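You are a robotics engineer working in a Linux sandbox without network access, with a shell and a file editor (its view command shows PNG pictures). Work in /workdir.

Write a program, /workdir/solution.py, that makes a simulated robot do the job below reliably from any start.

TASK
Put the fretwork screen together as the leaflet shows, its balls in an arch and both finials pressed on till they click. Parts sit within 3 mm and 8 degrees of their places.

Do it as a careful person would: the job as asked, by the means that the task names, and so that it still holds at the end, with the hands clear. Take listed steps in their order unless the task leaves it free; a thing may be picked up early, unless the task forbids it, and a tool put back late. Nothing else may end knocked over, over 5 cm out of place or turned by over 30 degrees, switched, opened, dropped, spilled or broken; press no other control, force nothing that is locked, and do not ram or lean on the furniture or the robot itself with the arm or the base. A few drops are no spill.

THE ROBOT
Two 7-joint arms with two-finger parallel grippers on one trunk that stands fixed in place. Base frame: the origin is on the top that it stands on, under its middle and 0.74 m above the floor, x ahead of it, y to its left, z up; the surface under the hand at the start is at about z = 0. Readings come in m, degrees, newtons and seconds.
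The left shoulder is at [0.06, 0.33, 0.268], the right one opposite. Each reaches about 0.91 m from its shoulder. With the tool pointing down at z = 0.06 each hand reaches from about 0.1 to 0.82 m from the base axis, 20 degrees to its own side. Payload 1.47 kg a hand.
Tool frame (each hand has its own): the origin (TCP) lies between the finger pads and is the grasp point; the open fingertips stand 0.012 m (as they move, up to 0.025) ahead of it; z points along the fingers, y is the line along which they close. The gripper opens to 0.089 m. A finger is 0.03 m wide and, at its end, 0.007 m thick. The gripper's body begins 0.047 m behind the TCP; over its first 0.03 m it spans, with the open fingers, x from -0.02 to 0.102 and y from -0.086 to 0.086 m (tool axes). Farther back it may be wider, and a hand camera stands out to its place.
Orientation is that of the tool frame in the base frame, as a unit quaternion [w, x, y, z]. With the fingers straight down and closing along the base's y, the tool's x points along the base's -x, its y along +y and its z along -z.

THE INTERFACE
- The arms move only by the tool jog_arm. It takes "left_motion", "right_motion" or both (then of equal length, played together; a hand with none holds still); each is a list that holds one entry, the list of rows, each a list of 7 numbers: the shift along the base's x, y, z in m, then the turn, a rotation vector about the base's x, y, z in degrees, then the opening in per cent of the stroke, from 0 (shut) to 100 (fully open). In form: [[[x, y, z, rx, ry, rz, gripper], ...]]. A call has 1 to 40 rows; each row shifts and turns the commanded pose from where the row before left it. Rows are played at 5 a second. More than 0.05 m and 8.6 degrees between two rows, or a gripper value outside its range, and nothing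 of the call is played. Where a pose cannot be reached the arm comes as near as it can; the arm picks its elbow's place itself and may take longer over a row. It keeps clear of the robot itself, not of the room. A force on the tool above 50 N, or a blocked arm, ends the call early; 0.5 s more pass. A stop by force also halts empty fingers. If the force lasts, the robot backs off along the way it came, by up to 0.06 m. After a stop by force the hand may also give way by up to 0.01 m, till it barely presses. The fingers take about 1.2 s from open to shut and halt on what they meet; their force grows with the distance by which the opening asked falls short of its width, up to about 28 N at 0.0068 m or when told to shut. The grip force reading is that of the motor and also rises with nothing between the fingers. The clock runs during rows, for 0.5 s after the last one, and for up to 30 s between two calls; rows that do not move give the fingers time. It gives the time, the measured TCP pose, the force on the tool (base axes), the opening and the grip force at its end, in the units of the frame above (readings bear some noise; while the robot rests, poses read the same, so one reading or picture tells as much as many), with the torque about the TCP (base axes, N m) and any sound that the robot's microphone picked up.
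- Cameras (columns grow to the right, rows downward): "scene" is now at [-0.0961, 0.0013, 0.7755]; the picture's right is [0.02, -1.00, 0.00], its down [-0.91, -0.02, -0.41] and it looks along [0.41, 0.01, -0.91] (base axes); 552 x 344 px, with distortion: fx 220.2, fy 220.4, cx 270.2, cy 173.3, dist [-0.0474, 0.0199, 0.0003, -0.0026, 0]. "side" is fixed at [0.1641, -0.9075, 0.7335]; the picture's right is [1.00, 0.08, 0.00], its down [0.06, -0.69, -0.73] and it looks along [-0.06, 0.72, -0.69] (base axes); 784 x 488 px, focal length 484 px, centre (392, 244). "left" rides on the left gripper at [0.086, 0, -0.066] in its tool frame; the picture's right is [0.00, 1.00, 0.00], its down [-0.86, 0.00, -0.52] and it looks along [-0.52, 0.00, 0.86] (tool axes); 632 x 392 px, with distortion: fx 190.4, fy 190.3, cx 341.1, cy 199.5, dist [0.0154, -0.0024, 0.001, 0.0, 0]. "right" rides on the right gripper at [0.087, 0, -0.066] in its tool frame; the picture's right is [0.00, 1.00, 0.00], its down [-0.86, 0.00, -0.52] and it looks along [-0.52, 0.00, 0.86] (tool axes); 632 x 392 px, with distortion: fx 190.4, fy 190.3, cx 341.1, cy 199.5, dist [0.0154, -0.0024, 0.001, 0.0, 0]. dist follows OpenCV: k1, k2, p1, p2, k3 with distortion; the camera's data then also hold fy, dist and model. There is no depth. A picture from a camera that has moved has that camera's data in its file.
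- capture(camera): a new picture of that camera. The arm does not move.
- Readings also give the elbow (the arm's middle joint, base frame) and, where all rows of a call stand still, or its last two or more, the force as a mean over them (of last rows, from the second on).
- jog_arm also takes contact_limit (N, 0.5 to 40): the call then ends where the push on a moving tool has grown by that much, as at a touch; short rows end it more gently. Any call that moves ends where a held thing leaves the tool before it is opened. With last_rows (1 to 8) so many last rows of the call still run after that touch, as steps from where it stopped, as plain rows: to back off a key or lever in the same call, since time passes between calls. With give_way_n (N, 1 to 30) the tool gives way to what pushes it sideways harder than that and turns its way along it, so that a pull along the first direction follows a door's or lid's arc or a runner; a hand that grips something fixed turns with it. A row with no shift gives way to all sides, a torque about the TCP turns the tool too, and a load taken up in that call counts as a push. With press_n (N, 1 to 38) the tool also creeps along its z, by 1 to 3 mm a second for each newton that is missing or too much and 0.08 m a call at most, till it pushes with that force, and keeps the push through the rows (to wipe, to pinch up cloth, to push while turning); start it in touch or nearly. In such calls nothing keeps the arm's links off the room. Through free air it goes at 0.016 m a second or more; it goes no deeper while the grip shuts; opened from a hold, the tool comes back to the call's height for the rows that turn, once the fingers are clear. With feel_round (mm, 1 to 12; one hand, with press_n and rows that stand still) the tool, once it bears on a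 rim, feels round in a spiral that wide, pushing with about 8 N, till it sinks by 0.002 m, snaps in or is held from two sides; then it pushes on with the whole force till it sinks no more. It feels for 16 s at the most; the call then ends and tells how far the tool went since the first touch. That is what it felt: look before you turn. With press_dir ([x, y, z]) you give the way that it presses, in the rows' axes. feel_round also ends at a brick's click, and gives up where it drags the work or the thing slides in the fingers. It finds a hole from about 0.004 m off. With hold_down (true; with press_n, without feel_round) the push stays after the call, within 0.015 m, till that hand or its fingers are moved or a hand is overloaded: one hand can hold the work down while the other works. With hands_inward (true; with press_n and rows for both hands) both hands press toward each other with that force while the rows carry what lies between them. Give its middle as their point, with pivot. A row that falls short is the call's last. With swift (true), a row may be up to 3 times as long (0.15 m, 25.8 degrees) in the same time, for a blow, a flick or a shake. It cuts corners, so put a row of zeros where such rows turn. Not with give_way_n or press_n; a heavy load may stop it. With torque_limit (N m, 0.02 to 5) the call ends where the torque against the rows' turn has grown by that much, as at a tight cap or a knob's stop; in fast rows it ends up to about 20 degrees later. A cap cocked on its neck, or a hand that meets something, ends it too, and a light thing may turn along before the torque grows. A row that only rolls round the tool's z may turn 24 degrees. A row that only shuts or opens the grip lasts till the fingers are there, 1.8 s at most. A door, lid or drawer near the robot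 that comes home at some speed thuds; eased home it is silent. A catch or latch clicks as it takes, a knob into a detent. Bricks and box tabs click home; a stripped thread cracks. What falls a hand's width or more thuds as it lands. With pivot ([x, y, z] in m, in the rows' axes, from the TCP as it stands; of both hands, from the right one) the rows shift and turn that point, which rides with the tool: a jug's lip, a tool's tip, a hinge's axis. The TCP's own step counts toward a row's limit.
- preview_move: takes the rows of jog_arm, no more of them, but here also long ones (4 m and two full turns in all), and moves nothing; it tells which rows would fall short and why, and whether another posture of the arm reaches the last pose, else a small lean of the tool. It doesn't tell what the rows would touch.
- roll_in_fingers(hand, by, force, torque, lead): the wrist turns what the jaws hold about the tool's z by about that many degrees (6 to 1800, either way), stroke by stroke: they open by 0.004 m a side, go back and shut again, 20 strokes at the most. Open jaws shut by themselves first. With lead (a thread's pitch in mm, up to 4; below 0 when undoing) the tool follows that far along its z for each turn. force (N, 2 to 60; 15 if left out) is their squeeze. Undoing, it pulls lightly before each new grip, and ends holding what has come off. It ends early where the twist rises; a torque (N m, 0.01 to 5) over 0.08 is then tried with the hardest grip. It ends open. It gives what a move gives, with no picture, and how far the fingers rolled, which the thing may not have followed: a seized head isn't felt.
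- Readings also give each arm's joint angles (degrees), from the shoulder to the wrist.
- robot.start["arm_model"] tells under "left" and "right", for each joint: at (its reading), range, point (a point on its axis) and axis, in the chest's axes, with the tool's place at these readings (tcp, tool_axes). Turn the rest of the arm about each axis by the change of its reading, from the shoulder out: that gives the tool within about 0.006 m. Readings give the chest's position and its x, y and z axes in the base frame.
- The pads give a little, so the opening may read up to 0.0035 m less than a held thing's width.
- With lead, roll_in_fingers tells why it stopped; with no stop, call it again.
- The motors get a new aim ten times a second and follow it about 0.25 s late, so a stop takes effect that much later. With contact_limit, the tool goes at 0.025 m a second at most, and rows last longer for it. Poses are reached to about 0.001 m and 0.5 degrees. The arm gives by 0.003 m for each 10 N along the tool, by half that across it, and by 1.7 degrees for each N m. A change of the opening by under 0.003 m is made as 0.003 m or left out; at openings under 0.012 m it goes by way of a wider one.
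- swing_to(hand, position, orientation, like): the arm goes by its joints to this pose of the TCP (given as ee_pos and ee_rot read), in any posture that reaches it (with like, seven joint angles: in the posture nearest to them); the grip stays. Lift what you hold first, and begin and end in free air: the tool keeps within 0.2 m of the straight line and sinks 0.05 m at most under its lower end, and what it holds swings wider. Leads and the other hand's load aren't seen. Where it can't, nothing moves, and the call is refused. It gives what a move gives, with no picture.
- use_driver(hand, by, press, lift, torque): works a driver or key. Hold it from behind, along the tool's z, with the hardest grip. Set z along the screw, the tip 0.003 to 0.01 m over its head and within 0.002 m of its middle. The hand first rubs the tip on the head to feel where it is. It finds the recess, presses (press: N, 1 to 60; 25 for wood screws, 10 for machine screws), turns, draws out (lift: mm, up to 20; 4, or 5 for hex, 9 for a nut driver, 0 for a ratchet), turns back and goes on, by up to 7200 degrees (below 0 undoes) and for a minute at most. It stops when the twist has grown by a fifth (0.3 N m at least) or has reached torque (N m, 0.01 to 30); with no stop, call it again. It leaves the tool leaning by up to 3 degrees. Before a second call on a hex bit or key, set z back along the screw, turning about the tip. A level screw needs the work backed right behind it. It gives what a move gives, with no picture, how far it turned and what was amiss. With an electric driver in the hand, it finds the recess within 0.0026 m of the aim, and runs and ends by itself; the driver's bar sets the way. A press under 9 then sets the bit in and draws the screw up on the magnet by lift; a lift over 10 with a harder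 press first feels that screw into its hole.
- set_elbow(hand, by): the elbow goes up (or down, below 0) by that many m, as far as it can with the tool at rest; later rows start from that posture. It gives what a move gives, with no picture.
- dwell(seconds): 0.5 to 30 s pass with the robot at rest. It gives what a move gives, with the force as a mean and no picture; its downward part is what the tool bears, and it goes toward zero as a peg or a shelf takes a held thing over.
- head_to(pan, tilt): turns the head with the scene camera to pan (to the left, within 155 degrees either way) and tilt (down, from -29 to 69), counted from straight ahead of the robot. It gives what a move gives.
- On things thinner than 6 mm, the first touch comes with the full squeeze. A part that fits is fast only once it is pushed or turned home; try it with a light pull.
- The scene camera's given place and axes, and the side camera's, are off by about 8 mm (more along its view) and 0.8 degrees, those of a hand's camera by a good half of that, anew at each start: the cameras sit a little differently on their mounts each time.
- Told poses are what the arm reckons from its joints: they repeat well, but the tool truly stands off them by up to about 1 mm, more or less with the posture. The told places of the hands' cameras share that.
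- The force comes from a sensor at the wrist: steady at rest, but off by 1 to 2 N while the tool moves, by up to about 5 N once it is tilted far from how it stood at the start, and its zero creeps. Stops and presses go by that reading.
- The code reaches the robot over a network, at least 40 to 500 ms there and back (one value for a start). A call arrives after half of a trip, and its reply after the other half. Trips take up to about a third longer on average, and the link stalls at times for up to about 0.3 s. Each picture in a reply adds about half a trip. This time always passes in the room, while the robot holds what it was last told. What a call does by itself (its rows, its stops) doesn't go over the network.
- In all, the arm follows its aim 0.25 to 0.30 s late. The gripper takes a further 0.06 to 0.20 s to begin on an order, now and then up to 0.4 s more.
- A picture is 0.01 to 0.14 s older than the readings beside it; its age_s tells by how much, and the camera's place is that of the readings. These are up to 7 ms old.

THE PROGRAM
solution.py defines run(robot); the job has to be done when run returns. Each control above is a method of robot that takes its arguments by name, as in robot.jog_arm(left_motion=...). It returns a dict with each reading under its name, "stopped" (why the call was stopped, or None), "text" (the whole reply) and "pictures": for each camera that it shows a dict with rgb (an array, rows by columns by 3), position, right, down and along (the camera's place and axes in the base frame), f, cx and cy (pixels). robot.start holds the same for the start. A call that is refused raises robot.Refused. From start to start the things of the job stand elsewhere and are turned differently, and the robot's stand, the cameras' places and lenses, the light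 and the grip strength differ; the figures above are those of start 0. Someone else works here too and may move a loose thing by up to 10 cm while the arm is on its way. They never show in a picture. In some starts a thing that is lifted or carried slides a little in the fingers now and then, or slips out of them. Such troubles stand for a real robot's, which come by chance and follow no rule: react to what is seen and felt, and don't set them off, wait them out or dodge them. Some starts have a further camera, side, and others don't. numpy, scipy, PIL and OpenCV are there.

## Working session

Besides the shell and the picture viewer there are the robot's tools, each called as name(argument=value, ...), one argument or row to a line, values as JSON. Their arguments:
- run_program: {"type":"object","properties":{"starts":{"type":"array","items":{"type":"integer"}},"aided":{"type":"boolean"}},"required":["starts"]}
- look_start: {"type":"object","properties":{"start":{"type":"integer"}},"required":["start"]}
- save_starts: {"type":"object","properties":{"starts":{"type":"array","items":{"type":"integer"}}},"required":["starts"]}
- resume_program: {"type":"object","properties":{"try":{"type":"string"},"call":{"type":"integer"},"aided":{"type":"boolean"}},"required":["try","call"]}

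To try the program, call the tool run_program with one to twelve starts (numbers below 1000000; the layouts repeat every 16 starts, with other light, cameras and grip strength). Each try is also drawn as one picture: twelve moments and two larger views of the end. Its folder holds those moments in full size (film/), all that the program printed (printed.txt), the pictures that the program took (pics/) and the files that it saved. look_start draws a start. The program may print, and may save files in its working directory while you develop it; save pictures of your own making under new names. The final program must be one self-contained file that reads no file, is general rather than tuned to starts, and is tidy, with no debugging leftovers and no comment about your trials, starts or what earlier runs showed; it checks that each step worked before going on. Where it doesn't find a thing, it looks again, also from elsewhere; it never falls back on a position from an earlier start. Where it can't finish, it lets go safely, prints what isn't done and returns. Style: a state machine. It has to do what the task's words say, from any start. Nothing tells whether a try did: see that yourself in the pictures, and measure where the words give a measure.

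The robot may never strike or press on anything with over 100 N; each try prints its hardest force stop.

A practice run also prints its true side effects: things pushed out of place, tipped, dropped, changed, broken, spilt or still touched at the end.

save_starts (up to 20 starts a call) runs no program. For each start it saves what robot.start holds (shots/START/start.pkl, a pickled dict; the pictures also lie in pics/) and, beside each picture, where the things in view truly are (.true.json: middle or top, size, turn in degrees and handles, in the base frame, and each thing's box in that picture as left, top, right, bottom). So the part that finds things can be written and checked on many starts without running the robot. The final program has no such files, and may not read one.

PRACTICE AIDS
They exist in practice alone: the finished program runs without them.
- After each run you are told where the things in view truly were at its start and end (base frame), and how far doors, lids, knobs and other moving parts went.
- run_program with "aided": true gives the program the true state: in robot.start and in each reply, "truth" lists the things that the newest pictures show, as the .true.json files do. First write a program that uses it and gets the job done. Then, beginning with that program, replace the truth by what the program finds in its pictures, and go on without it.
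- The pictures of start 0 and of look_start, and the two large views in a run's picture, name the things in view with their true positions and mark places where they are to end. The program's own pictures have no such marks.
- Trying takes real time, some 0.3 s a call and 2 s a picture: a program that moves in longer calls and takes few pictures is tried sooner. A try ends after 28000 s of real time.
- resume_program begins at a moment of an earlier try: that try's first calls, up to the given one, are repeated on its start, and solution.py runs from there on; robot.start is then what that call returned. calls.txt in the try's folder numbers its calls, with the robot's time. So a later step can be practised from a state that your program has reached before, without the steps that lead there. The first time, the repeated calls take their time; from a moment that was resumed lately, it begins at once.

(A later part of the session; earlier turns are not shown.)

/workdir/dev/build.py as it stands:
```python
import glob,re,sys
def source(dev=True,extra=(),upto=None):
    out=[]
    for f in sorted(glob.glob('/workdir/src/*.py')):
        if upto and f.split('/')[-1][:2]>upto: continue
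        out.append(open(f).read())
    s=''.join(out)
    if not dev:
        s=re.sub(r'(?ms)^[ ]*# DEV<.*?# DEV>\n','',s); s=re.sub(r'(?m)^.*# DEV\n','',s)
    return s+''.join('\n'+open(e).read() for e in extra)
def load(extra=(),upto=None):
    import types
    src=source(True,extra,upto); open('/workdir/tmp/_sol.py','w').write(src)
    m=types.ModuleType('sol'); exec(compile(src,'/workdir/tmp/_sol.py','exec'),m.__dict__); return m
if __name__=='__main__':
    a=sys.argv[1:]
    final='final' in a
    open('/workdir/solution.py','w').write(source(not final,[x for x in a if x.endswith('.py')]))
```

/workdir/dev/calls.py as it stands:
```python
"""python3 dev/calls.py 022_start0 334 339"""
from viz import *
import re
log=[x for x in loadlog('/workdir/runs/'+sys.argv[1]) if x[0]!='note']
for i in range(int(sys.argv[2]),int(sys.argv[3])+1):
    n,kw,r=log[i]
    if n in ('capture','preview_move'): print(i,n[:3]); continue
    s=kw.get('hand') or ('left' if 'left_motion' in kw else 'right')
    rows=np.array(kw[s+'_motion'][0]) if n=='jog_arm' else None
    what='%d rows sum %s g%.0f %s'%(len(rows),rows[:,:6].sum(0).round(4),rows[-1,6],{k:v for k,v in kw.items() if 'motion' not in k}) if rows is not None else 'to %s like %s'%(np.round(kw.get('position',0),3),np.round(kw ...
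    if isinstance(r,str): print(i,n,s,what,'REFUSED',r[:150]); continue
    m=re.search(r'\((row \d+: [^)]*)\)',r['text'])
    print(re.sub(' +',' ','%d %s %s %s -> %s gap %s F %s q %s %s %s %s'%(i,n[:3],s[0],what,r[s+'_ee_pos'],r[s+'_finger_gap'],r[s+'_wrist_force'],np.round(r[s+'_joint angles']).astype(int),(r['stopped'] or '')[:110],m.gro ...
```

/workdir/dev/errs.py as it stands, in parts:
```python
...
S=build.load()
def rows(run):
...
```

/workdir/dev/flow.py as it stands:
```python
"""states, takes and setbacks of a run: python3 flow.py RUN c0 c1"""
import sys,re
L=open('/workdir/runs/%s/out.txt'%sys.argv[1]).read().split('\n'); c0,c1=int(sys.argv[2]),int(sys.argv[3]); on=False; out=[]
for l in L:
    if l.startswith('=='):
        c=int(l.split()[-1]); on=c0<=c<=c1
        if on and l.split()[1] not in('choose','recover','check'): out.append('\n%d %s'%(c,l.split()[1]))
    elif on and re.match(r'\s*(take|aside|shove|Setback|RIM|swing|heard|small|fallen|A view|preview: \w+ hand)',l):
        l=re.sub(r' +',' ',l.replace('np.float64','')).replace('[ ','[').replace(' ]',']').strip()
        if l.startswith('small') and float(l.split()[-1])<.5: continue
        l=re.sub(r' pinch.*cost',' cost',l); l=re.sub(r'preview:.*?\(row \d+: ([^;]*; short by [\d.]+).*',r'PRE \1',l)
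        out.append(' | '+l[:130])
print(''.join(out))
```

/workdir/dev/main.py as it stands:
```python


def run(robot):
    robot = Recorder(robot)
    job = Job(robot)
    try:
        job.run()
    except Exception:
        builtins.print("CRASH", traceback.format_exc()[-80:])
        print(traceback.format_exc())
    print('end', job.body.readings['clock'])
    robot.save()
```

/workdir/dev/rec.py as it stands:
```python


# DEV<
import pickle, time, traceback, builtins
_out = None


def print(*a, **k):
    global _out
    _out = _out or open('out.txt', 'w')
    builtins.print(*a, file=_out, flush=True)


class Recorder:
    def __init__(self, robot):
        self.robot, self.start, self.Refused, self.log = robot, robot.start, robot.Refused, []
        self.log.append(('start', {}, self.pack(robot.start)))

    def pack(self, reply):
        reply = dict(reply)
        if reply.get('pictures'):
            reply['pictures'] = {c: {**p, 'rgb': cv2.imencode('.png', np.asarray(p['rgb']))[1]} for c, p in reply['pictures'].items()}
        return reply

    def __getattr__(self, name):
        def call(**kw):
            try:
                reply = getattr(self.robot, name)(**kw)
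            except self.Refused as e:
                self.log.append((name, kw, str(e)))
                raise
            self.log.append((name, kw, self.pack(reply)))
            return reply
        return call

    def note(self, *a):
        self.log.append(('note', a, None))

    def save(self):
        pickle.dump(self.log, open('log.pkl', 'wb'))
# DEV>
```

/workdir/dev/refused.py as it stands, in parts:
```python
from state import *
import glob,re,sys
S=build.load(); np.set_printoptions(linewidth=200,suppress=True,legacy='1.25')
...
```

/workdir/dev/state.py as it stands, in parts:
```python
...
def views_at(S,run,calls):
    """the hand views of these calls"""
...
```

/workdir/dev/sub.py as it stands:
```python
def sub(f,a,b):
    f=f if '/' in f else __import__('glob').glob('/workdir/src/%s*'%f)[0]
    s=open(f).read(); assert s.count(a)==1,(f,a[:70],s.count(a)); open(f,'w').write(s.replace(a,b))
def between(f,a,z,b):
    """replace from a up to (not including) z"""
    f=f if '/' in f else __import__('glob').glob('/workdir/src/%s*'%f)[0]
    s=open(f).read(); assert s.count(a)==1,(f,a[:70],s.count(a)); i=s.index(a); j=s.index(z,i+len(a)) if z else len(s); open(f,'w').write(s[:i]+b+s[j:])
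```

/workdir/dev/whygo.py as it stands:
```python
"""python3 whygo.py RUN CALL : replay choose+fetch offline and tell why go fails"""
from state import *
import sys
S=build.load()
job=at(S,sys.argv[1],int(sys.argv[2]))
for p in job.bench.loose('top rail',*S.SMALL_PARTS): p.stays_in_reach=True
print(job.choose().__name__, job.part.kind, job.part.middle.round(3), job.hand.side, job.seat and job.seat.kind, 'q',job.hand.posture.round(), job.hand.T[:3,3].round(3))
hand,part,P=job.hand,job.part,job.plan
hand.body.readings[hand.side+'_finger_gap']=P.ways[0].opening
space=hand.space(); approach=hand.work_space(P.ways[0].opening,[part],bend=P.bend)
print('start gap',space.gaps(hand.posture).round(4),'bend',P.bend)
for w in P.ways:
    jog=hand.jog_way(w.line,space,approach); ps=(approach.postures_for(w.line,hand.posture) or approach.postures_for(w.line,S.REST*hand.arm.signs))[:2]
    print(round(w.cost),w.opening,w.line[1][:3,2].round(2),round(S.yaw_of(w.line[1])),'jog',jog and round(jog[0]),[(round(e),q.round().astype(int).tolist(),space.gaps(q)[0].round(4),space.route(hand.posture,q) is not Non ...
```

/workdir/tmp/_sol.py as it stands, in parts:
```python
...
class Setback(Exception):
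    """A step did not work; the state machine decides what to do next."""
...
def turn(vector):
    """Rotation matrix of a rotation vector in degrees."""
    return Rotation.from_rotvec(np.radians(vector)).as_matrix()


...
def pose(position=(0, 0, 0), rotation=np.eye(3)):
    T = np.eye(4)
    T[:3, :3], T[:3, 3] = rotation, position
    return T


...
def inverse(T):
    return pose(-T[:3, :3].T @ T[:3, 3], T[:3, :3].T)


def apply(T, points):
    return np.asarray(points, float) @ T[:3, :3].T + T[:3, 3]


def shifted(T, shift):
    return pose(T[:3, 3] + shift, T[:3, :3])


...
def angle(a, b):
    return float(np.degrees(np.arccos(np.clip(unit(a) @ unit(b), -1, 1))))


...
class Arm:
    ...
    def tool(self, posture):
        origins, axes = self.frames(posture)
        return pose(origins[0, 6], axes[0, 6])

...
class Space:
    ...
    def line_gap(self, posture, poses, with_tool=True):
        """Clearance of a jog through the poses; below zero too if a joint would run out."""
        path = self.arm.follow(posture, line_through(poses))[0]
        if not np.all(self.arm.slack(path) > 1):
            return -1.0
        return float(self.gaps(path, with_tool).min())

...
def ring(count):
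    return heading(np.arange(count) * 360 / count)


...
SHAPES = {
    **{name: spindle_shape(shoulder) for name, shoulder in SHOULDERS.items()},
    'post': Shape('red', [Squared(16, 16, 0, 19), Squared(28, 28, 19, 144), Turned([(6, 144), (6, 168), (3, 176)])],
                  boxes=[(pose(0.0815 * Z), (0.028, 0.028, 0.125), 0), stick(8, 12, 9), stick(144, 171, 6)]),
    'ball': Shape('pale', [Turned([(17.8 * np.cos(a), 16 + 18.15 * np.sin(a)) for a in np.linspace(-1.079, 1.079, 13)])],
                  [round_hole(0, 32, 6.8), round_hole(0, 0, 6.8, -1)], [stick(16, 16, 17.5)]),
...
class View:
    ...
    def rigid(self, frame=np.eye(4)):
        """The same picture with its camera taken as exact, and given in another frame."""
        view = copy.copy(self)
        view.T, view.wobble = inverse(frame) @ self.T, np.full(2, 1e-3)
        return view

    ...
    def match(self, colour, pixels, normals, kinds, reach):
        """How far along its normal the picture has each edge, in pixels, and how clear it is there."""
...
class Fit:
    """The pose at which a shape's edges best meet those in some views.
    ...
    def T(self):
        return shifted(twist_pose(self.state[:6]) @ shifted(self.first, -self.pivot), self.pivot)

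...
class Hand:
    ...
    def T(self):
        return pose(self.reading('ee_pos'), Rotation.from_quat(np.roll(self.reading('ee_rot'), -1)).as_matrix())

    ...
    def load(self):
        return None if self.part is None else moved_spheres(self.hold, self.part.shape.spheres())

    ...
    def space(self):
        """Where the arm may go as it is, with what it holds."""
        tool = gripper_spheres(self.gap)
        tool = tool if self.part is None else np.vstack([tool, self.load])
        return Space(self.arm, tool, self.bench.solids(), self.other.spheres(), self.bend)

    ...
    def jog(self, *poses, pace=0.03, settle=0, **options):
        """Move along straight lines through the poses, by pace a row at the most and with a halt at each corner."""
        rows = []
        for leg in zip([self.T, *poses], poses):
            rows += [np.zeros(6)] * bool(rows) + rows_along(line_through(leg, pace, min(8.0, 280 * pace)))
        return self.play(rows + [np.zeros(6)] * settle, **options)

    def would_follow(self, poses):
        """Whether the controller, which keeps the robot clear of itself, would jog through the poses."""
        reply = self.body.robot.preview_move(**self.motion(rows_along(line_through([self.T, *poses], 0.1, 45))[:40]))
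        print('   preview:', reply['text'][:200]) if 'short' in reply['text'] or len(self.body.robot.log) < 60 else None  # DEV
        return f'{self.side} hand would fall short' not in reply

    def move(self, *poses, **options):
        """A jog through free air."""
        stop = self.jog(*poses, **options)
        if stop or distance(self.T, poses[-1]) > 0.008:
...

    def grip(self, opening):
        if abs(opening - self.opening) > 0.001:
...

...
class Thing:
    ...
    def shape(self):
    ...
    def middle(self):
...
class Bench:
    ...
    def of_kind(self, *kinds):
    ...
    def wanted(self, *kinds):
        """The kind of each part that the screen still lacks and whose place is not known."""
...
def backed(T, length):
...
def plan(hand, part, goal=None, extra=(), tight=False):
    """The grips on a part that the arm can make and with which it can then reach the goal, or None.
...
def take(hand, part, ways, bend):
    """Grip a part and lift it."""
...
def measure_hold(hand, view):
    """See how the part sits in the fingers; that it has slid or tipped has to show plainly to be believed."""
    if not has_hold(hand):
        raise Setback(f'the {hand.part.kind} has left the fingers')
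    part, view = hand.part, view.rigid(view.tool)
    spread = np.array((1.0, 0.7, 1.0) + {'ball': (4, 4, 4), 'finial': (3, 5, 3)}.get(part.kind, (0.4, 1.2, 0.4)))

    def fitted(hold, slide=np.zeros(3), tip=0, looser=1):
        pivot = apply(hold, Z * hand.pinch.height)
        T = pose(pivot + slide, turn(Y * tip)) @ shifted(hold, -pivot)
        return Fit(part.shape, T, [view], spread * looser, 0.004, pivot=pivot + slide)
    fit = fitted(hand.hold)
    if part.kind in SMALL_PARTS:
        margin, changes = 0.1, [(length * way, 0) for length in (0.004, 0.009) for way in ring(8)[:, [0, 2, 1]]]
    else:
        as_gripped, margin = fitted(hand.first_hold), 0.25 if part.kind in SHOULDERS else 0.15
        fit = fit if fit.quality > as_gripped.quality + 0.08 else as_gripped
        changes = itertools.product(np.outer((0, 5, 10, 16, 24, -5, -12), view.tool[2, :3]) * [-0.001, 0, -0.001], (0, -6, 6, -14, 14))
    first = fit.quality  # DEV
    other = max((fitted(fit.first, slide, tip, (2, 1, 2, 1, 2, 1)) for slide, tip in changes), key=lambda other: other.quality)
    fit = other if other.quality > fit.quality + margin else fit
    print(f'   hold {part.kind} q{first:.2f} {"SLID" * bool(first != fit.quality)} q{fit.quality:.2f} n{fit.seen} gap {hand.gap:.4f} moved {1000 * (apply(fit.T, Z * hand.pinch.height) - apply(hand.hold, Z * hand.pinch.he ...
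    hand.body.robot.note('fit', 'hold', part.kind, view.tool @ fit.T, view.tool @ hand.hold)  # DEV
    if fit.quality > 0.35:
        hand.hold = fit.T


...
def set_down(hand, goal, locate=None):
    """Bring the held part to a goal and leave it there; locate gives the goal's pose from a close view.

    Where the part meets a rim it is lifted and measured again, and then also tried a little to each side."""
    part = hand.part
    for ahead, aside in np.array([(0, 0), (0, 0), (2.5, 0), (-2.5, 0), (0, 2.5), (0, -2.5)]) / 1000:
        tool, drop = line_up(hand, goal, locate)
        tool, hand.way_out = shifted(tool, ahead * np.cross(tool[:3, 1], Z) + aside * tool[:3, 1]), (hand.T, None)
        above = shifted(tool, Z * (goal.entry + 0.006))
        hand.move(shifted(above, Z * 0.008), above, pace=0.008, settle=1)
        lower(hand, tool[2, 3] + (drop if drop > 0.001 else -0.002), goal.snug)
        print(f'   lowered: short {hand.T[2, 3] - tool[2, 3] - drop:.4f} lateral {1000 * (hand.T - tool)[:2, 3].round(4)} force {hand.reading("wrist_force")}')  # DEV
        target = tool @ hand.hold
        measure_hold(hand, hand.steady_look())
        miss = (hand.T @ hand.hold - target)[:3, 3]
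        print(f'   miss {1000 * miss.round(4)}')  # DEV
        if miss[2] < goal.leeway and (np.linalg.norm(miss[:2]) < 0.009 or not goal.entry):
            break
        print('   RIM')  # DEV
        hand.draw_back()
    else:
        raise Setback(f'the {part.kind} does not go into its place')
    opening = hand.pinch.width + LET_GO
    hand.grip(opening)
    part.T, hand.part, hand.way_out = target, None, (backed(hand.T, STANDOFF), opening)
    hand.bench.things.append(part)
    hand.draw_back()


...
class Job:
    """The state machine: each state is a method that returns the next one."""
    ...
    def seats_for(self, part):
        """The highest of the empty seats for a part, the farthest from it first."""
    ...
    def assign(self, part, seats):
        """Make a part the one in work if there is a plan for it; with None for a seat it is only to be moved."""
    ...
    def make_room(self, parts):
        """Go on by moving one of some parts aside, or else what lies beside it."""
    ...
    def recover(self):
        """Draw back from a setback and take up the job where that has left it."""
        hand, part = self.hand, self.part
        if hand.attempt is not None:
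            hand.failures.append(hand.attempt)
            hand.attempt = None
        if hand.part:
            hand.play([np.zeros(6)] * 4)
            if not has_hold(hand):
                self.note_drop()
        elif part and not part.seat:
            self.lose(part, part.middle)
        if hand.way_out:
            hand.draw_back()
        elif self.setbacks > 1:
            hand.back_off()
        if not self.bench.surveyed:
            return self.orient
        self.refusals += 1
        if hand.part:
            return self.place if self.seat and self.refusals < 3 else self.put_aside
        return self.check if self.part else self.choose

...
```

```bash
cd /workdir; awk '/call 70[0-9]$/{p=1} /call 760$/{p=0} p' runs/034_start71/out.txt | grep -v "review\|stopped:" | cut -c1-170 | head -34; cd dev; python3 errs.py 034_start71 700 745 | cut -c1-150; python3 calls.py 034_start71 712 722 | cut -c1-160
```

```text
== check ('top rail', 0.0) clock 1264.7 cpu 132 call 700
   check top rail q0.92 n193 off [0.4 0.  0.4]
== choose ('top rail', 0.0) clock 1264.7 cpu 132 call 701
== fetch ('finial', -0.155) clock 1264.7 cpu 132 call 701
   take finial left lean 75 pinch (0.026, 0.018) at [0.    0.    0.019] cost 260 opening 0.048 z [-0.07 -0.37 -0.93] yaw 79 q [ 15.  -2. -21. 146.  28.  46.  52.]
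   sight finial q0.95 n63 moved [-0.3  0.   0.1] turned [ 2.5 -1.1 -0.9]
   sight finial q0.93 n127 moved [0.1 0.3 0.4] turned [-0.4  0.6  0.4]
== place ('finial', -0.155) clock 1282.0 cpu 132 call 712
   set finial cost 27 drop 0.004 tool z [-0.68 -0.69 -0.26] x [-0.18 -0.18  0.97] q [  72.   -8.  -44.  147.   64.   85. -141.]
   hold finial q0.55 SLID q0.70 n49 gap 0.0256 moved [-1.   0.4  4.1] turned [ 0.2 12.9  0.1]
   rail q0.00 n0 moved [-0.6  0.5 -0. ] turned [ 0.    0.   -0.12]
   set finial cost 17 drop 0.000 tool z [-0.85 -0.23 -0.47] x [-0.45 -0.12  0.89] q [  74.    8.  -40.  122.   47.  102. -144.]
   hold finial q0.61  q0.61 n51 gap 0.0256 moved [-0.2  0.1 -0.1] turned [-0.1  1.  -0.2]
   rail q0.19 n9 moved [0.1 0.4 0. ] turned [ 0.01 -0.    0.06]
   touch: short 0.0148 force [-0.1 -0.2 -0.8]
   eased: short 0.0149 force [-0.6  0.4  5.1]
   lowered: short 0.0000 lateral [ 1.2 -0.4] force [ 0.6  1.2 10.7]
   hold finial q0.16 SLID q0.52 n55 gap 0.0256 moved [-5.8  0.1 -6.6] turned [-0.1 -8.7 -0.2]
   miss [12.   2.5 -1.6]
   RIM
   set finial cost 16 drop 0.000 tool z [-0.46 -0.82 -0.34] x [-0.17 -0.29  0.94] q [  66.  -30.  -34.  160.   67.   61. -129.]
   hold finial q0.46 SLID q0.77 n48 gap 0.0256 moved [-4.1 -0.  -5.1] turned [ 0.   2.5 -0.1]
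   rail q0.00 n0 moved [-0.2  0.1 -0. ] turned [ 0.    0.   -0.05]
   touch: short 0.0095 force [-1.1 -0.7 -1.8]
   eased: short 0.0074 force [-1.9 -1.6  5. ]
   lowered: short -0.0040 lateral [ 0.1 -0.8] force [-2.  -2.7  1.3]
   hold finial q0.39 SLID q0.54 n49 gap 0.0256 moved [-1.3  0.   7.7] turned [ 0.4 -1.8  1. ]
   miss [-2.2 -6.4 -8.2]
   heard thud
== check ('finial', -0.155) clock 1334.9 cpu 134 call 744
   check finial q0.03 n59 off [ 0.3 -0.4  0.3]
   check finial q0.05 n61 off [ 0.1 -0.8 -0. ]
   check finial q0.02 n60 off [-0.3  0.8  1.1]
   check finial q0.03 n62 off [0.3 0.3 0.3]
701 check top rail [0.1912 0.1496 0.1604] err [ 1.2 -0.4  0.4] tilt 0.2 180 yaw 90.3 -90.0
707 sight finial [0.4081 0.275  0.0119] err [ 1.1  0.  -0.1] tilt 94.4 96 yaw 85.8 14.0
709 sight finial [0.4082 0.2753 0.0123] err [1.2 0.3 0.3] tilt 94.9 96 yaw 80.0 14.0
719 hold finial [ 0.1889 -0.0081  0.2231] err [-2.1 -2.1 -2.9] tilt 13.1 1 yaw 45.1 58.0
719 rail bottom rail [0.1902 0.15   0.0151] err [0.2 1.  2.1] tilt 0.0 0 yaw 90.1 -90.0
724 hold finial [ 0.1919 -0.0048  0.2245] err [-2.1  0.2 -3.5] tilt 1.0 14 yaw 15.5 28.0
724 rail bottom rail [0.1909 0.1499 0.0152] err [0.9 0.9 2.2] tilt 0.0 0 yaw 90.3 -90.0
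730 hold finial [ 0.2006 -0.0037  0.1872] err [-6.4 -1.7 -4.8] tilt 8.4 45 yaw 15.3 33.0
736 hold finial [ 0.1943 -0.0006  0.223 ] err [-0.7 -0.6 -6. ] tilt 2.5 53 yaw 60.4 81.0
736 rail bottom rail [0.1906 0.1496 0.0151] err [0.6 0.6 2.1] tilt 0.0 0 yaw 90.2 -90.0
742 hold finial [ 0.1885 -0.0121  0.1808] err [ -2.5  -4.1 -13.2] tilt 2.2 40 yaw 60.2 77.0
745 check finial [ 0.1917 -0.0058  0.1894] err [ 49.7 141.2 177.4] tilt 0.0 97 yaw 60.2 -11.0
712 jog l 8 rows sum [0. 0. 0.03 0. 0. 0. ] g0 {'contact_limit': 14.0} -> [0.4089, 0.2804, 0.06] gap 0.0256 F [-0.1, -0.1, -1.8] q [17 0 -18 148 31 40 52] 
713 swi l to [0.388 0.212 0.098] like [33. -0. -31. 144. 39. 57. -7.] -> [0.3886, 0.2108, 0.0975] gap 0.0256 F [-0.6, -0.3, -1.9] q [19 0 -17 144 40 57 -7] 
714 swi l to [0.337 0.119 0.146] like [42. -4. -33. 145. 51. 69. -69.] -> [0.3376, 0.1179, 0.146] gap 0.0256 F [-1.0, -0.2, -2.0] q [33 -3 -23 144 51 70 -69] 
715 swi l to [0.277 0.043 0.213] like [66. -8. -49. 146. 62. 81. -130.] -> [0.2767, 0.0421, 0.2132] gap 0.0256 F [-1.1, -0.5, -2.1] q [62 -7 -45 146 63 82 -131]
716 swi l to [0.205 0.008 0.229] like [74. -9. -47. 147. 63. 84. -141.] -> [0.2043, 0.0071, 0.2291] gap 0.0256 F [-1.2, -0.4, -2.2] q [72 -8 -44 147 64 85 -141]
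717 pre
718 jog l 1 rows sum [0. 0. 0. 0. 0. 0.] g0 {} -> [0.2046, 0.0072, 0.2288] gap 0.0256 F [-1.3, -0.5, -2.2] q [72 -8 -44 147 64 85 -141] 
719 cap
720 pre
721 jog l 6 rows sum [0.0063 -0.0077 0.0067 6.9478 -11.2883 -29.7891] g0 {} -> [0.2114, -0.0001, 0.2351] gap 0.0256 F [-0.5, -0.2, -2.2] q [74 8 -40 122 47 102 
722 pre
```

```bash
cd /workdir/dev; cat > smallhold.py <<'E'
from errs import *
import glob,re
np.set_printoptions(linewidth=200,suppress=True,legacy='1.25')
stat={'ball':[], 'finial':[]}
for d in sorted(glob.glob('/workdir/runs/0[23][0-9]_*')):
    run=d.split('/')[-1]
    if run<'029' or not os.path.exists(d+'/log.pkl'): continue
    L=[l for l in open(d+'/out.txt') if re.match(r'   hold (ball|finial)',l)]
    es=[e for e in rows(run) if e['tag']=='hold' and e['kind'] in stat]
    if len(L)!=len(es): print('skip',run); continue
    for l,e in zip(L,es):
        if not e['t']: continue
        P=e['extra'][0]; t=e['t']; c=np.array(t['centre']); tt=min(t['tilt'],180-t['tilt']); f=lambda T:(1000*np.linalg.norm(S.apply(T,S.SHAPES[e['kind']].middle)-c),min(S.angle(T[:3,2],S.Z),S.angle(T[:3,2],-S.Z)))
        q=[float(x) for x in re.findall(r'q(\d\.\d+)',l)]
        stat[e['kind']].append((run,e['call'],*q,'SLID' in l,*f(P),*f(e['T']),tt))
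pickle.dump(stat,open('/workdir/tmp/smallhold.pkl','wb'))
for k,v in stat.items():
    a=np.array([x[2:] for x in v],float); print(k,len(a),'q pct',np.percentile(a[:,0],[2,10,50]),'err pct',np.percentile(a[:,5],[50,90,98]).round(1),'tilt err',np.percentile(abs(a[:,6]-a[:,7]),[50,90,98]).round(1))
    for x in v:
        if x[4]: print('  %s %d q%.2f->%.2f | before %.1fmm tilt %.0f | after %.1fmm tilt %.0f | true tilt %d'%(x[0][:3]+x[0][9:],x[1],x[2],x[3],*x[5:]))
E
sed -i 's/^import glob,re/import glob,re,os/' smallhold.py; python3 smallhold.py
```

```text
ball 621 q pct [0.33 0.44 0.6 ] err pct [1.1 1.8 2.6] tilt err [0.8 2.2 3.2]
  02931 392 q0.30->0.42 | before 0.5mm tilt 0 | after 6.3mm tilt 5 | true tilt 1
  03047 407 q0.36->0.50 | before 0.6mm tilt 0 | after 4.1mm tilt 1 | true tilt 1
  03152 392 q0.08->0.53 | before 8.6mm tilt 0 | after 1.9mm tilt 1 | true tilt 1
  03264 371 q0.30->0.44 | before 0.7mm tilt 0 | after 3.6mm tilt 7 | true tilt 1
  03374 593 q0.47->0.62 | before 1.8mm tilt 0 | after 0.7mm tilt 6 | true tilt 0
finial 296 q pct [0.159 0.21  0.6  ] err pct [1.  2.3 5.5] tilt err [ 0.8  4.3 12.4]
  02916 594 q0.50->0.62 | before 2.8mm tilt 0 | after 0.8mm tilt 5 | true tilt 3
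  02920 469 q0.46->0.65 | before 2.8mm tilt 0 | after 3.7mm tilt 5 | true tilt 5
  02922 515 q0.61->0.78 | before 2.5mm tilt 0 | after 6.2mm tilt 3 | true tilt 0
  02939 134 q0.63->0.73 | before 1.9mm tilt 86 | after 0.9mm tilt 87 | true tilt 81
  03040 159 q0.60->0.72 | before 1.8mm tilt 82 | after 1.1mm tilt 82 | true tilt 84
  03043 545 q0.57->0.72 | before 0.7mm tilt 1 | after 1.8mm tilt 17 | true tilt 0
  03047 493 q0.48->0.64 | before 0.3mm tilt 84 | after 3.8mm tilt 81 | true tilt 80
  03047 505 q0.51->0.70 | before 3.2mm tilt 84 | after 2.6mm tilt 68 | true tilt 65
  03151 522 q0.68->0.80 | before 1.8mm tilt 0 | after 1.3mm tilt 12 | true tilt 11
  03155 552 q0.48->0.59 | before 1.2mm tilt 0 | after 1.6mm tilt 10 | true tilt 1
  03156 627 q0.60->0.71 | before 1.1mm tilt 86 | after 1.1mm tilt 89 | true tilt 87
  03259 565 q0.57->0.69 | before 1.7mm tilt 0 | after 1.9mm tilt 9 | true tilt 2
  03259 582 q0.46->0.66 | before 5.5mm tilt 0 | after 2.6mm tilt 3 | true tilt 4
  03259 596 q0.54->0.65 | before 5.0mm tilt 83 | after 0.3mm tilt 81 | true tilt 83
  03263 499 q0.61->0.72 | before 0.4mm tilt 0 | after 0.9mm tilt 1 | true tilt 3
  03263 503 q0.20->0.31 | before 1.1mm tilt 0 | after 1.1mm tilt 13 | true tilt 1
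  03264 500 q0.49->0.60 | before 0.5mm tilt 0 | after 2.0mm tilt 2 | true tilt 0
  03264 504 q0.14->0.24 | before 2.3mm tilt 0 | after 1.2mm tilt 14 | true tilt 2
  03267 648 q0.16->0.31 | before 1.6mm tilt 0 | after 2.7mm tilt 11 | true tilt 1
  03360 569 q0.14->0.26 | before 0.6mm tilt 0 | after 2.6mm tilt 12 | true tilt 1
  03376 628 q0.55->0.65 | before 0.9mm tilt 0 | after 3.4mm tilt 3 | true tilt 0
  03471 719 q0.55->0.70 | before 0.9mm tilt 0 | after 4.2mm tilt 13 | true tilt 1
  03471 730 q0.16->0.52 | before 15.2mm tilt 1 | after 8.2mm tilt 8 | true tilt 45
  03471 736 q0.46->0.77 | before 8.1mm tilt 0 | after 6.1mm tilt 3 | true tilt 53
  03471 742 q0.39->0.54 | before 9.3mm tilt 0 | after 14.0mm tilt 2 | true tilt 40
  03471 797 q0.70->0.80 | before 0.7mm tilt 84 | after 4.7mm tilt 80 | true tilt 86
  03480 694 q0.56->0.66 | before 0.4mm tilt 0 | after 6.8mm tilt 8 | true tilt 0
  03480 732 q0.44->0.55 | before 0.2mm tilt 0 | after 1.0mm tilt 2 | true tilt 2
  03481 762 q0.13->0.30 | before 1.5mm tilt 0 | after 2.9mm tilt 21 | true tilt 1
  03482 764 q0.27->0.40 | before 1.4mm tilt 0 | after 2.6mm tilt 9 | true tilt 3
```

```bash
cd /workdir/dev; cat > fintip.py <<'E'
from state import *
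import glob,re,os,sys
from errs import rows
S=build.load(); np.set_printoptions(linewidth=200,suppress=True,legacy='1.25')
out=[]
for d in sorted(glob.glob('/workdir/runs/03[0-4]_*'))[int(sys.argv[1])::2]:
    run=d.split('/')[-1]
    if not os.path.exists(d+'/log.pkl'): continue
    es=[e for e in rows(run) if e['tag']=='hold' and e['kind']=='finial' and e['t']]
    if not es: continue
    vs=views_at(S,run,[e['call'] for e in es])
    for e,v in zip(es,vs):
        hold=S.inverse(v.tool)@e['extra'][0]; view=v.rigid(v.tool); shape=S.SHAPES['finial']; spread=np.array((1,.7,1,3,5,3))
        def fitted(hold,slide=np.zeros(3),tip=0,looser=1):
            pivot=S.apply(hold,S.Z*.018); T=S.pose(pivot+slide,S.turn(S.Y*tip))@S.shifted(hold,-pivot)
            f=S.Fit(shape,T,[view],spread*looser,0.004,pivot=pivot+slide); W=v.tool@f.T
            return f.quality,1000*np.linalg.norm(S.apply(W,shape.middle)-e['t']['centre']),S.angle(W[:3,2],S.Z),f.seen
        L=np.array((2,1,2,1,2,1))
        out.append((run,e['call'],e['t']['tilt'],fitted(hold),[fitted(hold,l*w,0,L) for l in(.004,.009) for w in S.ring(8)[:,[0,2,1]]],[fitted(hold,np.zeros(3),t,L) for t in(-60,-40,-20,20,40,60)]))
pickle.dump(out,open('/workdir/tmp/fintip%s.pkl'%sys.argv[1],'wb'))
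E
python3 fintip.py 0 & python3 fintip.py 1; wait; python3 - <<'E'
import pickle,numpy as np
o=sum((pickle.load(open('/workdir/tmp/fintip%d.pkl'%i,'rb')) for i in (0,1)),[]); print(len(o))
for run,c,tt,b,sl,tp in sorted(o):
    s=max(sl); t=max(tp); bad=abs(b[2]-tt)>9 or b[1]>4
    if bad or t[0]>b[0]+.12 or s[0]>b[0]+.15: print(run[:3]+run[9:],c,'true',tt,'BAD' if bad else '   ',' | '.join('q%.2f %.1fmm tilt %.0f'%x[:3] for x in (b,s,t)))
E
```

```text
246
03043 539 true 1     q0.58 0.7mm tilt 0 | q0.74 5.9mm tilt 9 | q0.75 1.3mm tilt 44
03047 505 true 115 BAD q0.51 3.1mm tilt 94 | q0.69 1.4mm tilt 98 | q0.72 2.8mm tilt 70
03144 508 true 0     q0.60 0.6mm tilt 1 | q0.61 0.2mm tilt 1 | q0.73 0.3mm tilt 2
03152 478 true 1     q0.15 1.5mm tilt 1 | q0.28 2.3mm tilt 15 | q0.28 2.2mm tilt 16
03154 552 true 0     q0.71 1.9mm tilt 3 | q0.77 1.5mm tilt 1 | q0.84 1.1mm tilt 18
03155 128 true 98 BAD q0.89 0.6mm tilt 87 | q0.92 0.7mm tilt 86 | q0.88 1.1mm tilt 73
03259 570 true 11 BAD q0.59 2.2mm tilt 1 | q0.59 0.8mm tilt 2 | q0.58 2.9mm tilt 2
03259 576 true 3 BAD q0.15 5.4mm tilt 4 | q0.22 2.6mm tilt 18 | q0.18 5.3mm tilt 30
03259 582 true 4 BAD q0.48 5.0mm tilt 7 | q0.67 2.5mm tilt 3 | q0.50 1.3mm tilt 3
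03259 592 true 100 BAD q0.57 5.5mm tilt 100 | q0.64 1.7mm tilt 101 | q0.55 3.0mm tilt 100
03259 596 true 97 BAD q0.54 5.2mm tilt 97 | q0.66 0.5mm tilt 99 | q0.62 1.4mm tilt 99
03261 491 true 1     q0.56 1.3mm tilt 1 | q0.57 0.8mm tilt 1 | q0.70 0.6mm tilt 3
03264 500 true 0     q0.49 0.6mm tilt 0 | q0.61 1.6mm tilt 2 | q0.70 1.7mm tilt 9
03267 648 true 1     q0.16 1.7mm tilt 1 | q0.33 2.5mm tilt 12 | q0.28 2.5mm tilt 13
03471 719 true 1     q0.55 1.2mm tilt 0 | q0.71 4.2mm tilt 13 | q0.79 0.7mm tilt 46
03471 724 true 14 BAD q0.61 4.1mm tilt 1 | q0.67 7.5mm tilt 2 | q0.69 3.9mm tilt 36
03471 730 true 45 BAD q0.16 14.8mm tilt 0 | q0.54 8.2mm tilt 9 | q0.26 15.9mm tilt 21
03471 736 true 53 BAD q0.46 8.1mm tilt 1 | q0.76 6.2mm tilt 2 | q0.62 7.5mm tilt 15
03471 742 true 40 BAD q0.49 8.1mm tilt 2 | q0.61 3.8mm tilt 7 | q0.56 8.4mm tilt 39
03481 762 true 1     q0.14 1.7mm tilt 2 | q0.27 1.8mm tilt 20 | q0.28 1.1mm tilt 22
03482 724 true 2     q0.48 1.9mm tilt 0 | q0.60 2.6mm tilt 14 | q0.64 1.6mm tilt 19
```

```bash
cd /workdir; grep -h "   miss " runs/03[2-4]_*/out.txt | tr -d '[]' | awk '{print $4}' | sort -n | head -12 | tr '\n' ' '; cd dev; python3 - <<'E'
from sub import *
sub('70',"margin, changes = 0.1, [(length","margin, changes = 0.18, [(length")
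sub('70',"        if miss[2] < goal.leeway and (","        if -0.006 < miss[2] < goal.leeway and (")
sub('80',"""        if hand.part:
            return self.place if self.seat and self.refusals < 3 else self.put_aside
""","""        if hand.part and self.seat and self.refusals < 4:
            seats = self.seats_for(part)
            self.seat = seats[seats.index(self.seat) - 1]
            return self.place
        if hand.part:
            return self.put_aside
""")
E
grep -B3 -A3 "cannot get there" ../runs/034_start80/out.txt ../runs/034_start79/out.txt -h | cut -c1-200;  python3 whygo.py 034_start79 702 | cut -c1-220 | head; python3 flow.py 034_start77 900 1010 | cut -c1-260
```

```text
-17.6 -8.2 -5.3 -2.6 -2.3 -2.2 -2.1 -2. -1.9 -1.9 -1.6 -1.6    check ball q0.72 n46 off [ 1.3 -0.4  0.4]
== choose ('ball', 0.05) clock 846.3 cpu 110 call 493
== fetch ('ball', -0.05) clock 846.3 cpu 112 call 493
Setback: the left hand cannot get there
== recover ('ball', -0.05) clock 850.3 cpu 116 call 494
== choose ('ball', -0.05) clock 850.3 cpu 116 call 494
== search ('ball', -0.05) clock 850.3 cpu 116 call 494
--
   check top rail q0.84 n193 off [ 0.2  0.1 -0.6]
== choose ('top rail', 0.0) clock 1055.4 cpu 135 call 700
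== fetch ('finial', 0.155) clock 1061.2 cpu 136 call 702
Setback: the right hand cannot get there
== recover ('finial', 0.155) clock 1063.0 cpu 142 call 703
== choose ('finial', 0.155) clock 1063.0 cpu 142 call 703
== search ('finial', 0.155) clock 1063.0 cpu 142 call 703
fetch finial [ 0.094 -0.168  0.012] right finial q [-12. -47.   0.  55.  -0.  50.   0.] [ 0.021 -0.321  1.05 ]
start gap [0.04] bend -1
314 0.048 [ 0.11 -0.07 -0.99] -32 jog None [(375, [-39, 14, 138, 157, 157, -41, -29], np.float64(0.0128), True), (438, [-171, -68, -71, 166, 117, -80, 26], np.float64(0.0317), True)]
292 0.048 [ 0.11 -0.07 -0.99] 148 jog None [(363, [97, -10, -4, 156, 169, -39, 134], np.float64(0.0064), True), (387, [-39, 14, 138, 157, 157, -41, 151], np.float64(0.0124), True)]

910 fetch | take finial right lean 90 cost 157 opening 0.048 z [-0.02 0.13 -0.99] yaw -79 q [20. 36. -113. 158. -141. -53. 131.]
923 put_aside | aside finial [0.102 -0.454 0.013] -> [0.306 -0.28 0.014] | Setback: the right hand did not get through: stopped in row 18 (right hand): the held thing left the tool; the commanded pose is n
927 search | small finial [0.2524 -0.349 0.0126] 98 0.88
939 fetch | take finial right lean 120 cost 116 opening 0.048 z [0.05 0.37 -0.93] yaw -97 q [131. 38. -163. 174. 35. 60. 39.]
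950 put_aside | aside finial [0.25 -0.369 0.014] -> [0.308 -0.32 0.016] | Setback: the right hand did not get through: stopped in row 5 (right hand): the held thing left the tool; the commanded pose is no
955 search | small finial [0.3202 -0.3879 0.0121] 96 0.75 | small finial [0.2742 0.061 0.013] 94 0.62
968 fetch | take finial right lean 90 cost 327 opening 0.048 z [-0.09 0.02 -1.] yaw -11 q [108. 42. -115. 159. 45. 58. -36.]
979 place
992 press | heard snap
1005 finish
```

```bash
cd /workdir; grep -B9 -A3 -E "miss \[.* -(17.6|5.3)\]" runs/03[2-4]_*/out.txt | grep -v stopped: | cut -c6-170
```

```text
033_start69/out.txt-   rail q0.69 n49 moved [ 2.   0.2 -0.2] turned [0.03 0.01 0.26]
033_start69/out.txt-   set post cost 156 drop -0.000 tool z [ 0.   -0.45 -0.89] x [-0.01  0.89 -0.45] q [ 13. -56.  44. 159.  64.  62. 108.]
033_start69/out.txt-   hold post q0.55  q0.55 n97 gap 0.0281 moved [ 0.4 -0.1 -0.2] turned [-0.   1.2  0. ]
033_start69/out.txt-   rail q0.91 n45 moved [ 0.6 -0.2 -0.1] turned [-0.01  0.   -0.16]
033_start69/out.txt-   touch: short 0.0142 force [ 0.5  0.2 -1.7]
033_start69/out.txt-   eased: short -0.0025 force [ 1.5 -1.9  1.1]
033_start69/out.txt-   lowered: short -0.0045 lateral [ 0.1 -0.7] force [ 1.5 -1.9  1.1]
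033_start69/out.txt-   hold post q0.40  q0.40 n116 gap 0.0281 moved [ 4.9  0.1 12.3] turned [ 0.1  1.8 -0.1]
033_start69/out.txt:   miss [  0.4   1.2 -17.6]
033_start69/out.txt-== check ('post', 0.155) clock 687.4 cpu 115 call 426
033_start69/out.txt-   check post q0.72 n113 off [ 1.2 -0.  -0.5]
033_start69/out.txt-== choose ('post', 0.155) clock 687.4 cpu 115 call 427

034_start81/out.txt-   RIM
034_start81/out.txt-   set post cost 0 drop 0.000 tool z [-0.44 -0.01 -0.9 ] x [ 0.9   0.   -0.44] q [-97.  34. 147. 142.   4.  82.  55.]
034_start81/out.txt-   hold post q0.80  q0.80 n115 gap 0.0279 moved [-0.  0.  0.] turned [ 0.   0.1 -0. ]
034_start81/out.txt-   rail q0.73 n45 moved [ 1.6 -0.6 -0.2] turned [-0.01  0.   -0.04]
034_start81/out.txt-   touch: short 0.0132 force [-2.4 -0.2  0. ]
034_start81/out.txt-   eased: short -0.0028 force [-1.6  0.7  2.8]
034_start81/out.txt-   lowered: short -0.0048 lateral [ 0.5 -0.2] force [-1.6  0.7  2.8]
034_start81/out.txt-   hold post q0.70  q0.70 n115 gap 0.0279 moved [0.  0.  0.5] turned [ 0.1  1.1 -0.1]
034_start81/out.txt:   miss [ 2.9 -0.1 -5.3]
034_start81/out.txt-== check ('post', 0.155) clock 755.3 cpu 93 call 438
034_start81/out.txt-   check post q0.92 n114 off [ 1.2 -0.8 -0.7]
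034_start81/out.txt-== choose ('post', 0.155) clock 755.3 cpu 93 call 439
```

```bash
cd /workdir/dev; python3 - <<'E'
from sub import *
sub('70',"""        if -0.006 < miss[2] < goal.leeway and (np.linalg.norm(miss[:2]) < 0.009 or not goal.entry):
""","""        astray = np.linalg.norm(miss[:2]) > 0.009 or (part.kind == 'finial' and miss[2] < -0.006)
        if miss[2] < goal.leeway and not (astray and goal.entry):
""")
E
cat > edge.py <<'E'


# practice rig: drop the top rail till it stands on its edge, then tip it over
_rng, _tries, _fetch, _choose = np.random.default_rng(1), [0, 0], Job.fetch, Job.choose


def _dropping(self):
    hand = self.hand
    take(hand, self.part, self.plan.ways, self.plan.bend)
    rail, size = hand.T @ hand.hold, _rng.uniform(60, 100)
    for up, dx, roll in itertools.product((0.0, 0.015, 0.03, 0.05, 0.07), (0, 0.04, 0.08, -0.04), (size, -size)):
        line = [shifted(hand.T, Z * (up + 0.02) + X * dx), pose(rail[:3, 3] + Z * up + X * dx, turn(rail[:3, 0] * roll)) @ shifted(hand.T, -rail[:3, 3])]
        if hand.space().line_gap(hand.posture, [hand.T, *line]) > 0.001 and hand.would_follow(line):
            hand.move(*line)
            print('   LETGO rolled', round(roll), (hand.T @ hand.hold)[:3, 3].round(3))
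            hand.grip(hand.gap + 0.012)
            hand.jog(backed(hand.T, 0.04))
            raise Setback('the top rail has left the fingers')
    return self.put_aside


def _choosing(self):
    bench, self.part, self.setbacks = self.bench, None, 0
    if bench.wanted('top rail') and (self.spots or self.sweeps):
        return self.search
    rail = bench.of_kind('top rail')[0]
    print('RAIL', rail.middle.round(3), round(rail.tilt))
    if rail.tilt > 60:
        _tries[1] += 1
        return self.make_room([rail]) if _tries[1] < 4 else self.finish
    _tries[0] += 1
    return self.fetch if _tries[0] < 8 and not _tries[1] and self.assign(rail, [None]) else self.finish


Job.fetch, Job.choose = _dropping, _choosing
E
cd ..; python3 dev/build.py dev/edge.py dev/rec.py dev/main.py
```

```text
(no output)
```

run_program(
  starts=[71,72,64,68],
  aided=true,
)

```text
start 71: the program ran to its end; ended at 508 s after 314 calls; force stops 0; side effects: none; picture: runs/035_start71/film.png
truly, at the start (base frame, m): low spindle middle [0.175, 0.511, 0.086], turned -113.0 degrees; maple ball middle [0.353, 0.185, 0.016], turned 118.0 degrees; middle spindle middle [0.222, 0.621, 0.086], turned -113.0 degrees; maple ball middle [0.356, -0.207, 0.016], turned 162.0 degrees; high spindle middle [0.152, 0.455, 0.086], turned -113.0 degrees; maple ball middle [0.326, -0.263, 0.016], turned 13.0 degrees; middle spindle middle [0.199, 0.566, 0.086], turned -113.0 degrees; maple ball middle [0.256, -0.382, 0.016], turned 141.0 degrees; low spindle middle [0.256, 0.509, 0.086], turned -113.0 degrees; maple ball middle [0.272, -0.302, 0.028], turned -9.0 degrees; end post middle [0.285, 0.578, 0.095], turned -113.0 degrees; end post middle [0.226, 0.44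, 0.095], turned -113.0 degrees; top rail middle [0.275, 0.147, 0.009], turned -83.0 degrees; acorn finial middle [0.117, 0.023, 0.012], turned -79.0 degrees; acorn finial middle [0.125, -0.112, 0.012], turned 76.0 degrees; leaflet middle [0.494, -0.1, 0.133], turned -87.0 degrees
truly, at the end (base frame, m): low spindle middle [0.175, 0.511, 0.086], turned -113.0 degrees; maple ball middle [0.373, 0.194, 0.016], turned 116.0 degrees; middle spindle middle [0.222, 0.621, 0.086], turned -113.0 degrees; maple ball middle [0.356, -0.207, 0.016], turned 162.0 degrees; high spindle middle [0.152, 0.455, 0.086], turned -113.0 degrees; maple ball middle [0.326, -0.263, 0.016], turned 13.0 degrees; middle spindle middle [0.199, 0.566, 0.086], turned -113.0 degrees; maple ball middle [0.256, -0.382, 0.016], turned 141.0 degrees; low spindle middle [0.256, 0.509, 0.086], turned -113.0 degrees; maple ball middle [0.272, -0.302, 0.028], turned -9.0 degrees; end post middle [0.285, 0.578, 0.095], turned -113.0 degrees; end post middle [0.226, 0.44, 0.095], turned -113.0 degrees; top rail middle [0.429, 0.482, 0.009], turned -91.0 degrees; acorn finial middle [0.117, 0.023, 0.012], turned -79.0 degrees; acorn finial middle [0.125, -0.112, 0.012], turned 76.0 degrees

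start 72: the program ran to its end; ended at 456 s after 300 calls; force stops 0; side effects: none; picture: runs/035_start72/film.png
truly, at the start (base frame, m): low spindle middle [0.231, 0.421, 0.086], turned -63.0 degrees; maple ball middle [0.095, 0.075, 0.016], turned -138.0 degrees; middle spindle middle [0.177, 0.528, 0.086], turned -63.0 degrees; maple ball middle [0.233, -0.196, 0.028], turned 166.0 degrees; high spindle middle [0.258, 0.367, 0.086], turned -63.0 degrees; maple ball middle [0.168, -0.361, 0.017], turned -106.0 degrees; middle spindle middle [0.204, 0.474, 0.086], turned -63.0 degrees; maple ball middle [0.116, -0.249, 0.016], turned -89.0 degrees; low spindle middle [0.284, 0.481, 0.086], turned -63.0 degrees; maple ball middle [0.227, -0.489, 0.016], turned 139.0 degrees; end post middle [0.251, 0.548, 0.095], turned -63.0 degrees; end post middle [0.318, 0.414, 0.095], turned -63.0 degrees; top rail middle [0.426, 0.147, 0.009], turned 40.0 degrees; acorn finial middle [0.315, -0.411, 0.024], turned 103.0 degrees; acorn finial middle [0.097, -0.128, 0.012], turned -53.0 degrees; leaflet middle [0.486, -0.24, 0.133], turned -96.0 degrees
truly, at the end (base frame, m): low spindle middle [0.231, 0.421, 0.086], turned -63.0 degrees; maple ball middle [0.095, 0.075, 0.016], turned -138.0 degrees; middle spindle middle [0.177, 0.528, 0.086], turned -63.0 degrees; maple ball middle [0.233, -0.196, 0.028], turned 166.0 degrees; high spindle middle [0.258, 0.367, 0.086], turned -63.0 degrees; maple ball middle [0.168, -0.361, 0.017], turned -106.0 degrees; middle spindle middle [0.204, 0.474, 0.086], turned -63.0 degrees; maple ball middle [0.116, -0.249, 0.016], turned -89.0 degrees; low spindle middle [0.284, 0.481, 0.086], turned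 -63.0 degrees; maple ball middle [0.227, -0.489, 0.016], turned 139.0 degrees; end post middle [0.251, 0.548, 0.095], turned -63.0 degrees; end post middle [0.318, 0.414, 0.095], turned -63.0 degrees; top rail middle [0.47, 0.361, 0.009], turned 90.0 degrees; acorn finial middle [0.315, -0.411, 0.024], turned 103.0 degrees; acorn finial middle [0.097, -0.128, 0.012], turned -53.0 degrees

start 64: the program ran to its end; ended at 425 s after 270 calls; force stops 0; side effects: none; picture: runs/035_start64/film.png
truly, at the start (base frame, m): low spindle middle [0.205, 0.377, 0.086], turned -82.0 degrees; maple ball middle [0.11, -0.024, 0.016], turned -161.0 degrees; middle spindle middle [0.189, 0.496, 0.086], turned -82.0 degrees; maple ball middle [0.128, -0.219, 0.016], turned -135.0 degrees; high spindle middle [0.213, 0.317, 0.086], turned -82.0 degrees; maple ball middle [0.219, -0.42, 0.028], turned -123.0 degrees; middle spindle middle [0.197, 0.436, 0.086], turned -82.0 degrees; maple ball middle [0.36, -0.559, 0.017], turned -100.0 degrees; low spindle middle [0.276, 0.416, 0.086], turned -82.0 degrees; maple ball middle [0.132, -0.528, 0.016], turned 92.0 degrees; end post middle [0.266, 0.491, 0.095], turned -82.0 degrees; end post middle [0.285, 0.342, 0.095], turned -82.0 degrees; top rail middle [0.327, -0.015, 0.009], turned 85.0 degrees; acorn finial middle [0.242, -0.533, 0.012], turned 28.0 degrees; acorn finial middle [0.323, -0.312, 0.012], turned 139.0 degrees; leaflet middle [0.484, -0.329, 0.133], turned -89.0 degrees
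truly, at the end (base frame, m): low spindle middle [0.205, 0.377, 0.086], turned -82.0 degrees; maple ball middle [0.11, -0.024, 0.016], turned -161.0 degrees; middle spindle middle [0.189, 0.496, 0.086], turned -82.0 degrees; maple ball middle [0.128, -0.219, 0.016], turned -135.0 degrees; high spindle middle [0.213, 0.317, 0.086], turned -82.0 degrees; maple ball middle [0.219, -0.42, 0.028], turned -123.0 degrees; middle spindle middle [0.197, 0.436, 0.086], turned -82.0 degrees; maple ball middle [0.36, -0.559, 0.017], turned -100.0 degrees; low spindle middle [0.276, 0.416, 0.086], turned -82.0 degrees; maple ball middle [0.132, -0.528, 0.016], turned 92.0 degrees; end post middle [0.266, 0.491, 0.095], turned -82.0 degrees; end post middle [0.285, 0.342, 0.095], turned -82.0 degrees; top rail middle [0.371, 0.099, 0.009], turned 70.0 degrees; acorn finial middle [0.242, -0.533, 0.012], turned 28.0 degrees; acorn finial middle [0.323, -0.312, 0.012], turned 139.0 degrees

start 68: the program ran to its end; ended at 450 s after 321 calls; force stops 0; side effects: none; picture: runs/035_start68/film.png
truly, at the start (base frame, m): low spindle middle [0.225, 0.213, 0.086], turned -80.0 degrees; maple ball middle [0.265, -0.266, 0.017], turned -39.0 degrees; middle spindle middle [0.204, 0.331, 0.086], turned -80.0 degrees; maple ball middle [0.114, -0.495, 0.016], turned -162.0 degrees; high spindle middle [0.235, 0.154, 0.086], turned -80.0 degrees; maple ball middle [0.139, -0.591, 0.016], turned 80.0 degrees; middle spindle middle [0.214, 0.272, 0.086], turned -80.0 degrees; maple ball middle [0.205, -0.676, 0.016], turned -5.0 degrees; low spindle middle [0.293, 0.255, 0.086], turned -80.0 degrees; maple ball middle [0.219, -0.438, 0.028], turned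 -153.0 degrees; end post middle [0.28, 0.329, 0.095], turned -80.0 degrees; end post middle [0.306, 0.181, 0.095], turned -80.0 degrees; top rail middle [0.356, -0.122, 0.009], turned 90.0 degrees; acorn finial middle [0.279, -0.146, 0.012], turned -177.0 degrees; acorn finial middle [0.343, -0.416, 0.012], turned -144.0 degrees; leaflet middle [0.505, -0.366, 0.133], turned -90.0 degrees
truly, at the end (base frame, m): low spindle middle [0.225, 0.213, 0.086], turned -80.0 degrees; maple ball middle [0.265, -0.266, 0.017], turned -39.0 degrees; middle spindle middle [0.204, 0.331, 0.086], turned -80.0 degrees; maple ball middle [0.114, -0.495, 0.016], turned -162.0 degrees; high spindle middle [0.235, 0.154, 0.086], turned -80.0 degrees; maple ball middle [0.139, -0.591, 0.016], turned 80.0 degrees; middle spindle middle [0.214, 0.272, 0.086], turned -80.0 degrees; maple ball middle [0.205, -0.676, 0.016], turned -5.0 degrees; low spindle middle [0.293, 0.255, 0.086], turned -80.0 degrees; maple ball middle [0.219, -0.438, 0.028], turned -153.0 degrees; end post middle [0.28, 0.329, 0.095], turned -80.0 degrees; end post middle [0.306, 0.181, 0.095], turned -80.0 degrees; top rail middle [0.47, 0.221, 0.009], turned 89.0 degrees; acorn finial middle [0.279, -0.146, 0.012], turned -177.0 degrees; acorn finial middle [0.343, -0.416, 0.012], turned -144.0 degrees
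```

```bash
cd /workdir; for r in runs/035_*; do grep -E "RAIL|LETGO|shove|Setback: [^t]|Setback: the [^t]|CRASH|Error" $r/out.txt | cut -c1-70 | tr '\n' '|' | cut -c1-600; echo; done
```

```text
RAIL [ 0.327 -0.015  0.009] 0|   LETGO rolled -80 [ 0.407 -0.016  0.079]|RAIL [ 0.359 -0.013  0.009] 0|RAIL [ 0.359 -0.013  0.009] 0|RAIL [ 0.359 -0.013  0.009] 0|RAIL [0.37  0.1   0.009] 0|   LETGO rolled 66 [0.332 0.101 0.045]|RAIL [0.328 0.102 0.009] 0|RAIL [0.328 0.103 0.009] 0|RAIL [0.37  0.099 0.009] 0|

RAIL [ 0.355 -0.121  0.009] 0|RAIL [0.43  0.099 0.009] 0|RAIL [0.47  0.1   0.009] 0|RAIL [0.51  0.1   0.009] 0|RAIL [0.51  0.141 0.009] 0|RAIL [0.469 0.14  0.009] 0|RAIL [0.469 0.18  0.009] 0|RAIL [0.47  0.221 0.009] 0|

RAIL [0.274 0.147 0.009] 0|   LETGO rolled 80 [0.275 0.147 0.079]|RAIL [0.337 0.147 0.009] 0|RAIL [0.429 0.362 0.009] 0|RAIL [0.47  0.361 0.009] 0|RAIL [0.45  0.403 0.009] 0|RAIL [0.47  0.441 0.009] 0|RAIL [0.429 0.44  0.009] 0|RAIL [0.43  0.483 0.009] 0|

RAIL [0.425 0.148 0.009] 0|RAIL [0.425 0.147 0.009] 0|RAIL [0.45  0.22  0.009] 0|RAIL [0.49  0.238 0.009] 0|RAIL [0.49  0.28  0.009] 0|RAIL [0.45  0.28  0.009] 0|RAIL [0.47  0.319 0.009] 0|RAIL [0.469 0.36  0.009] 0|
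```

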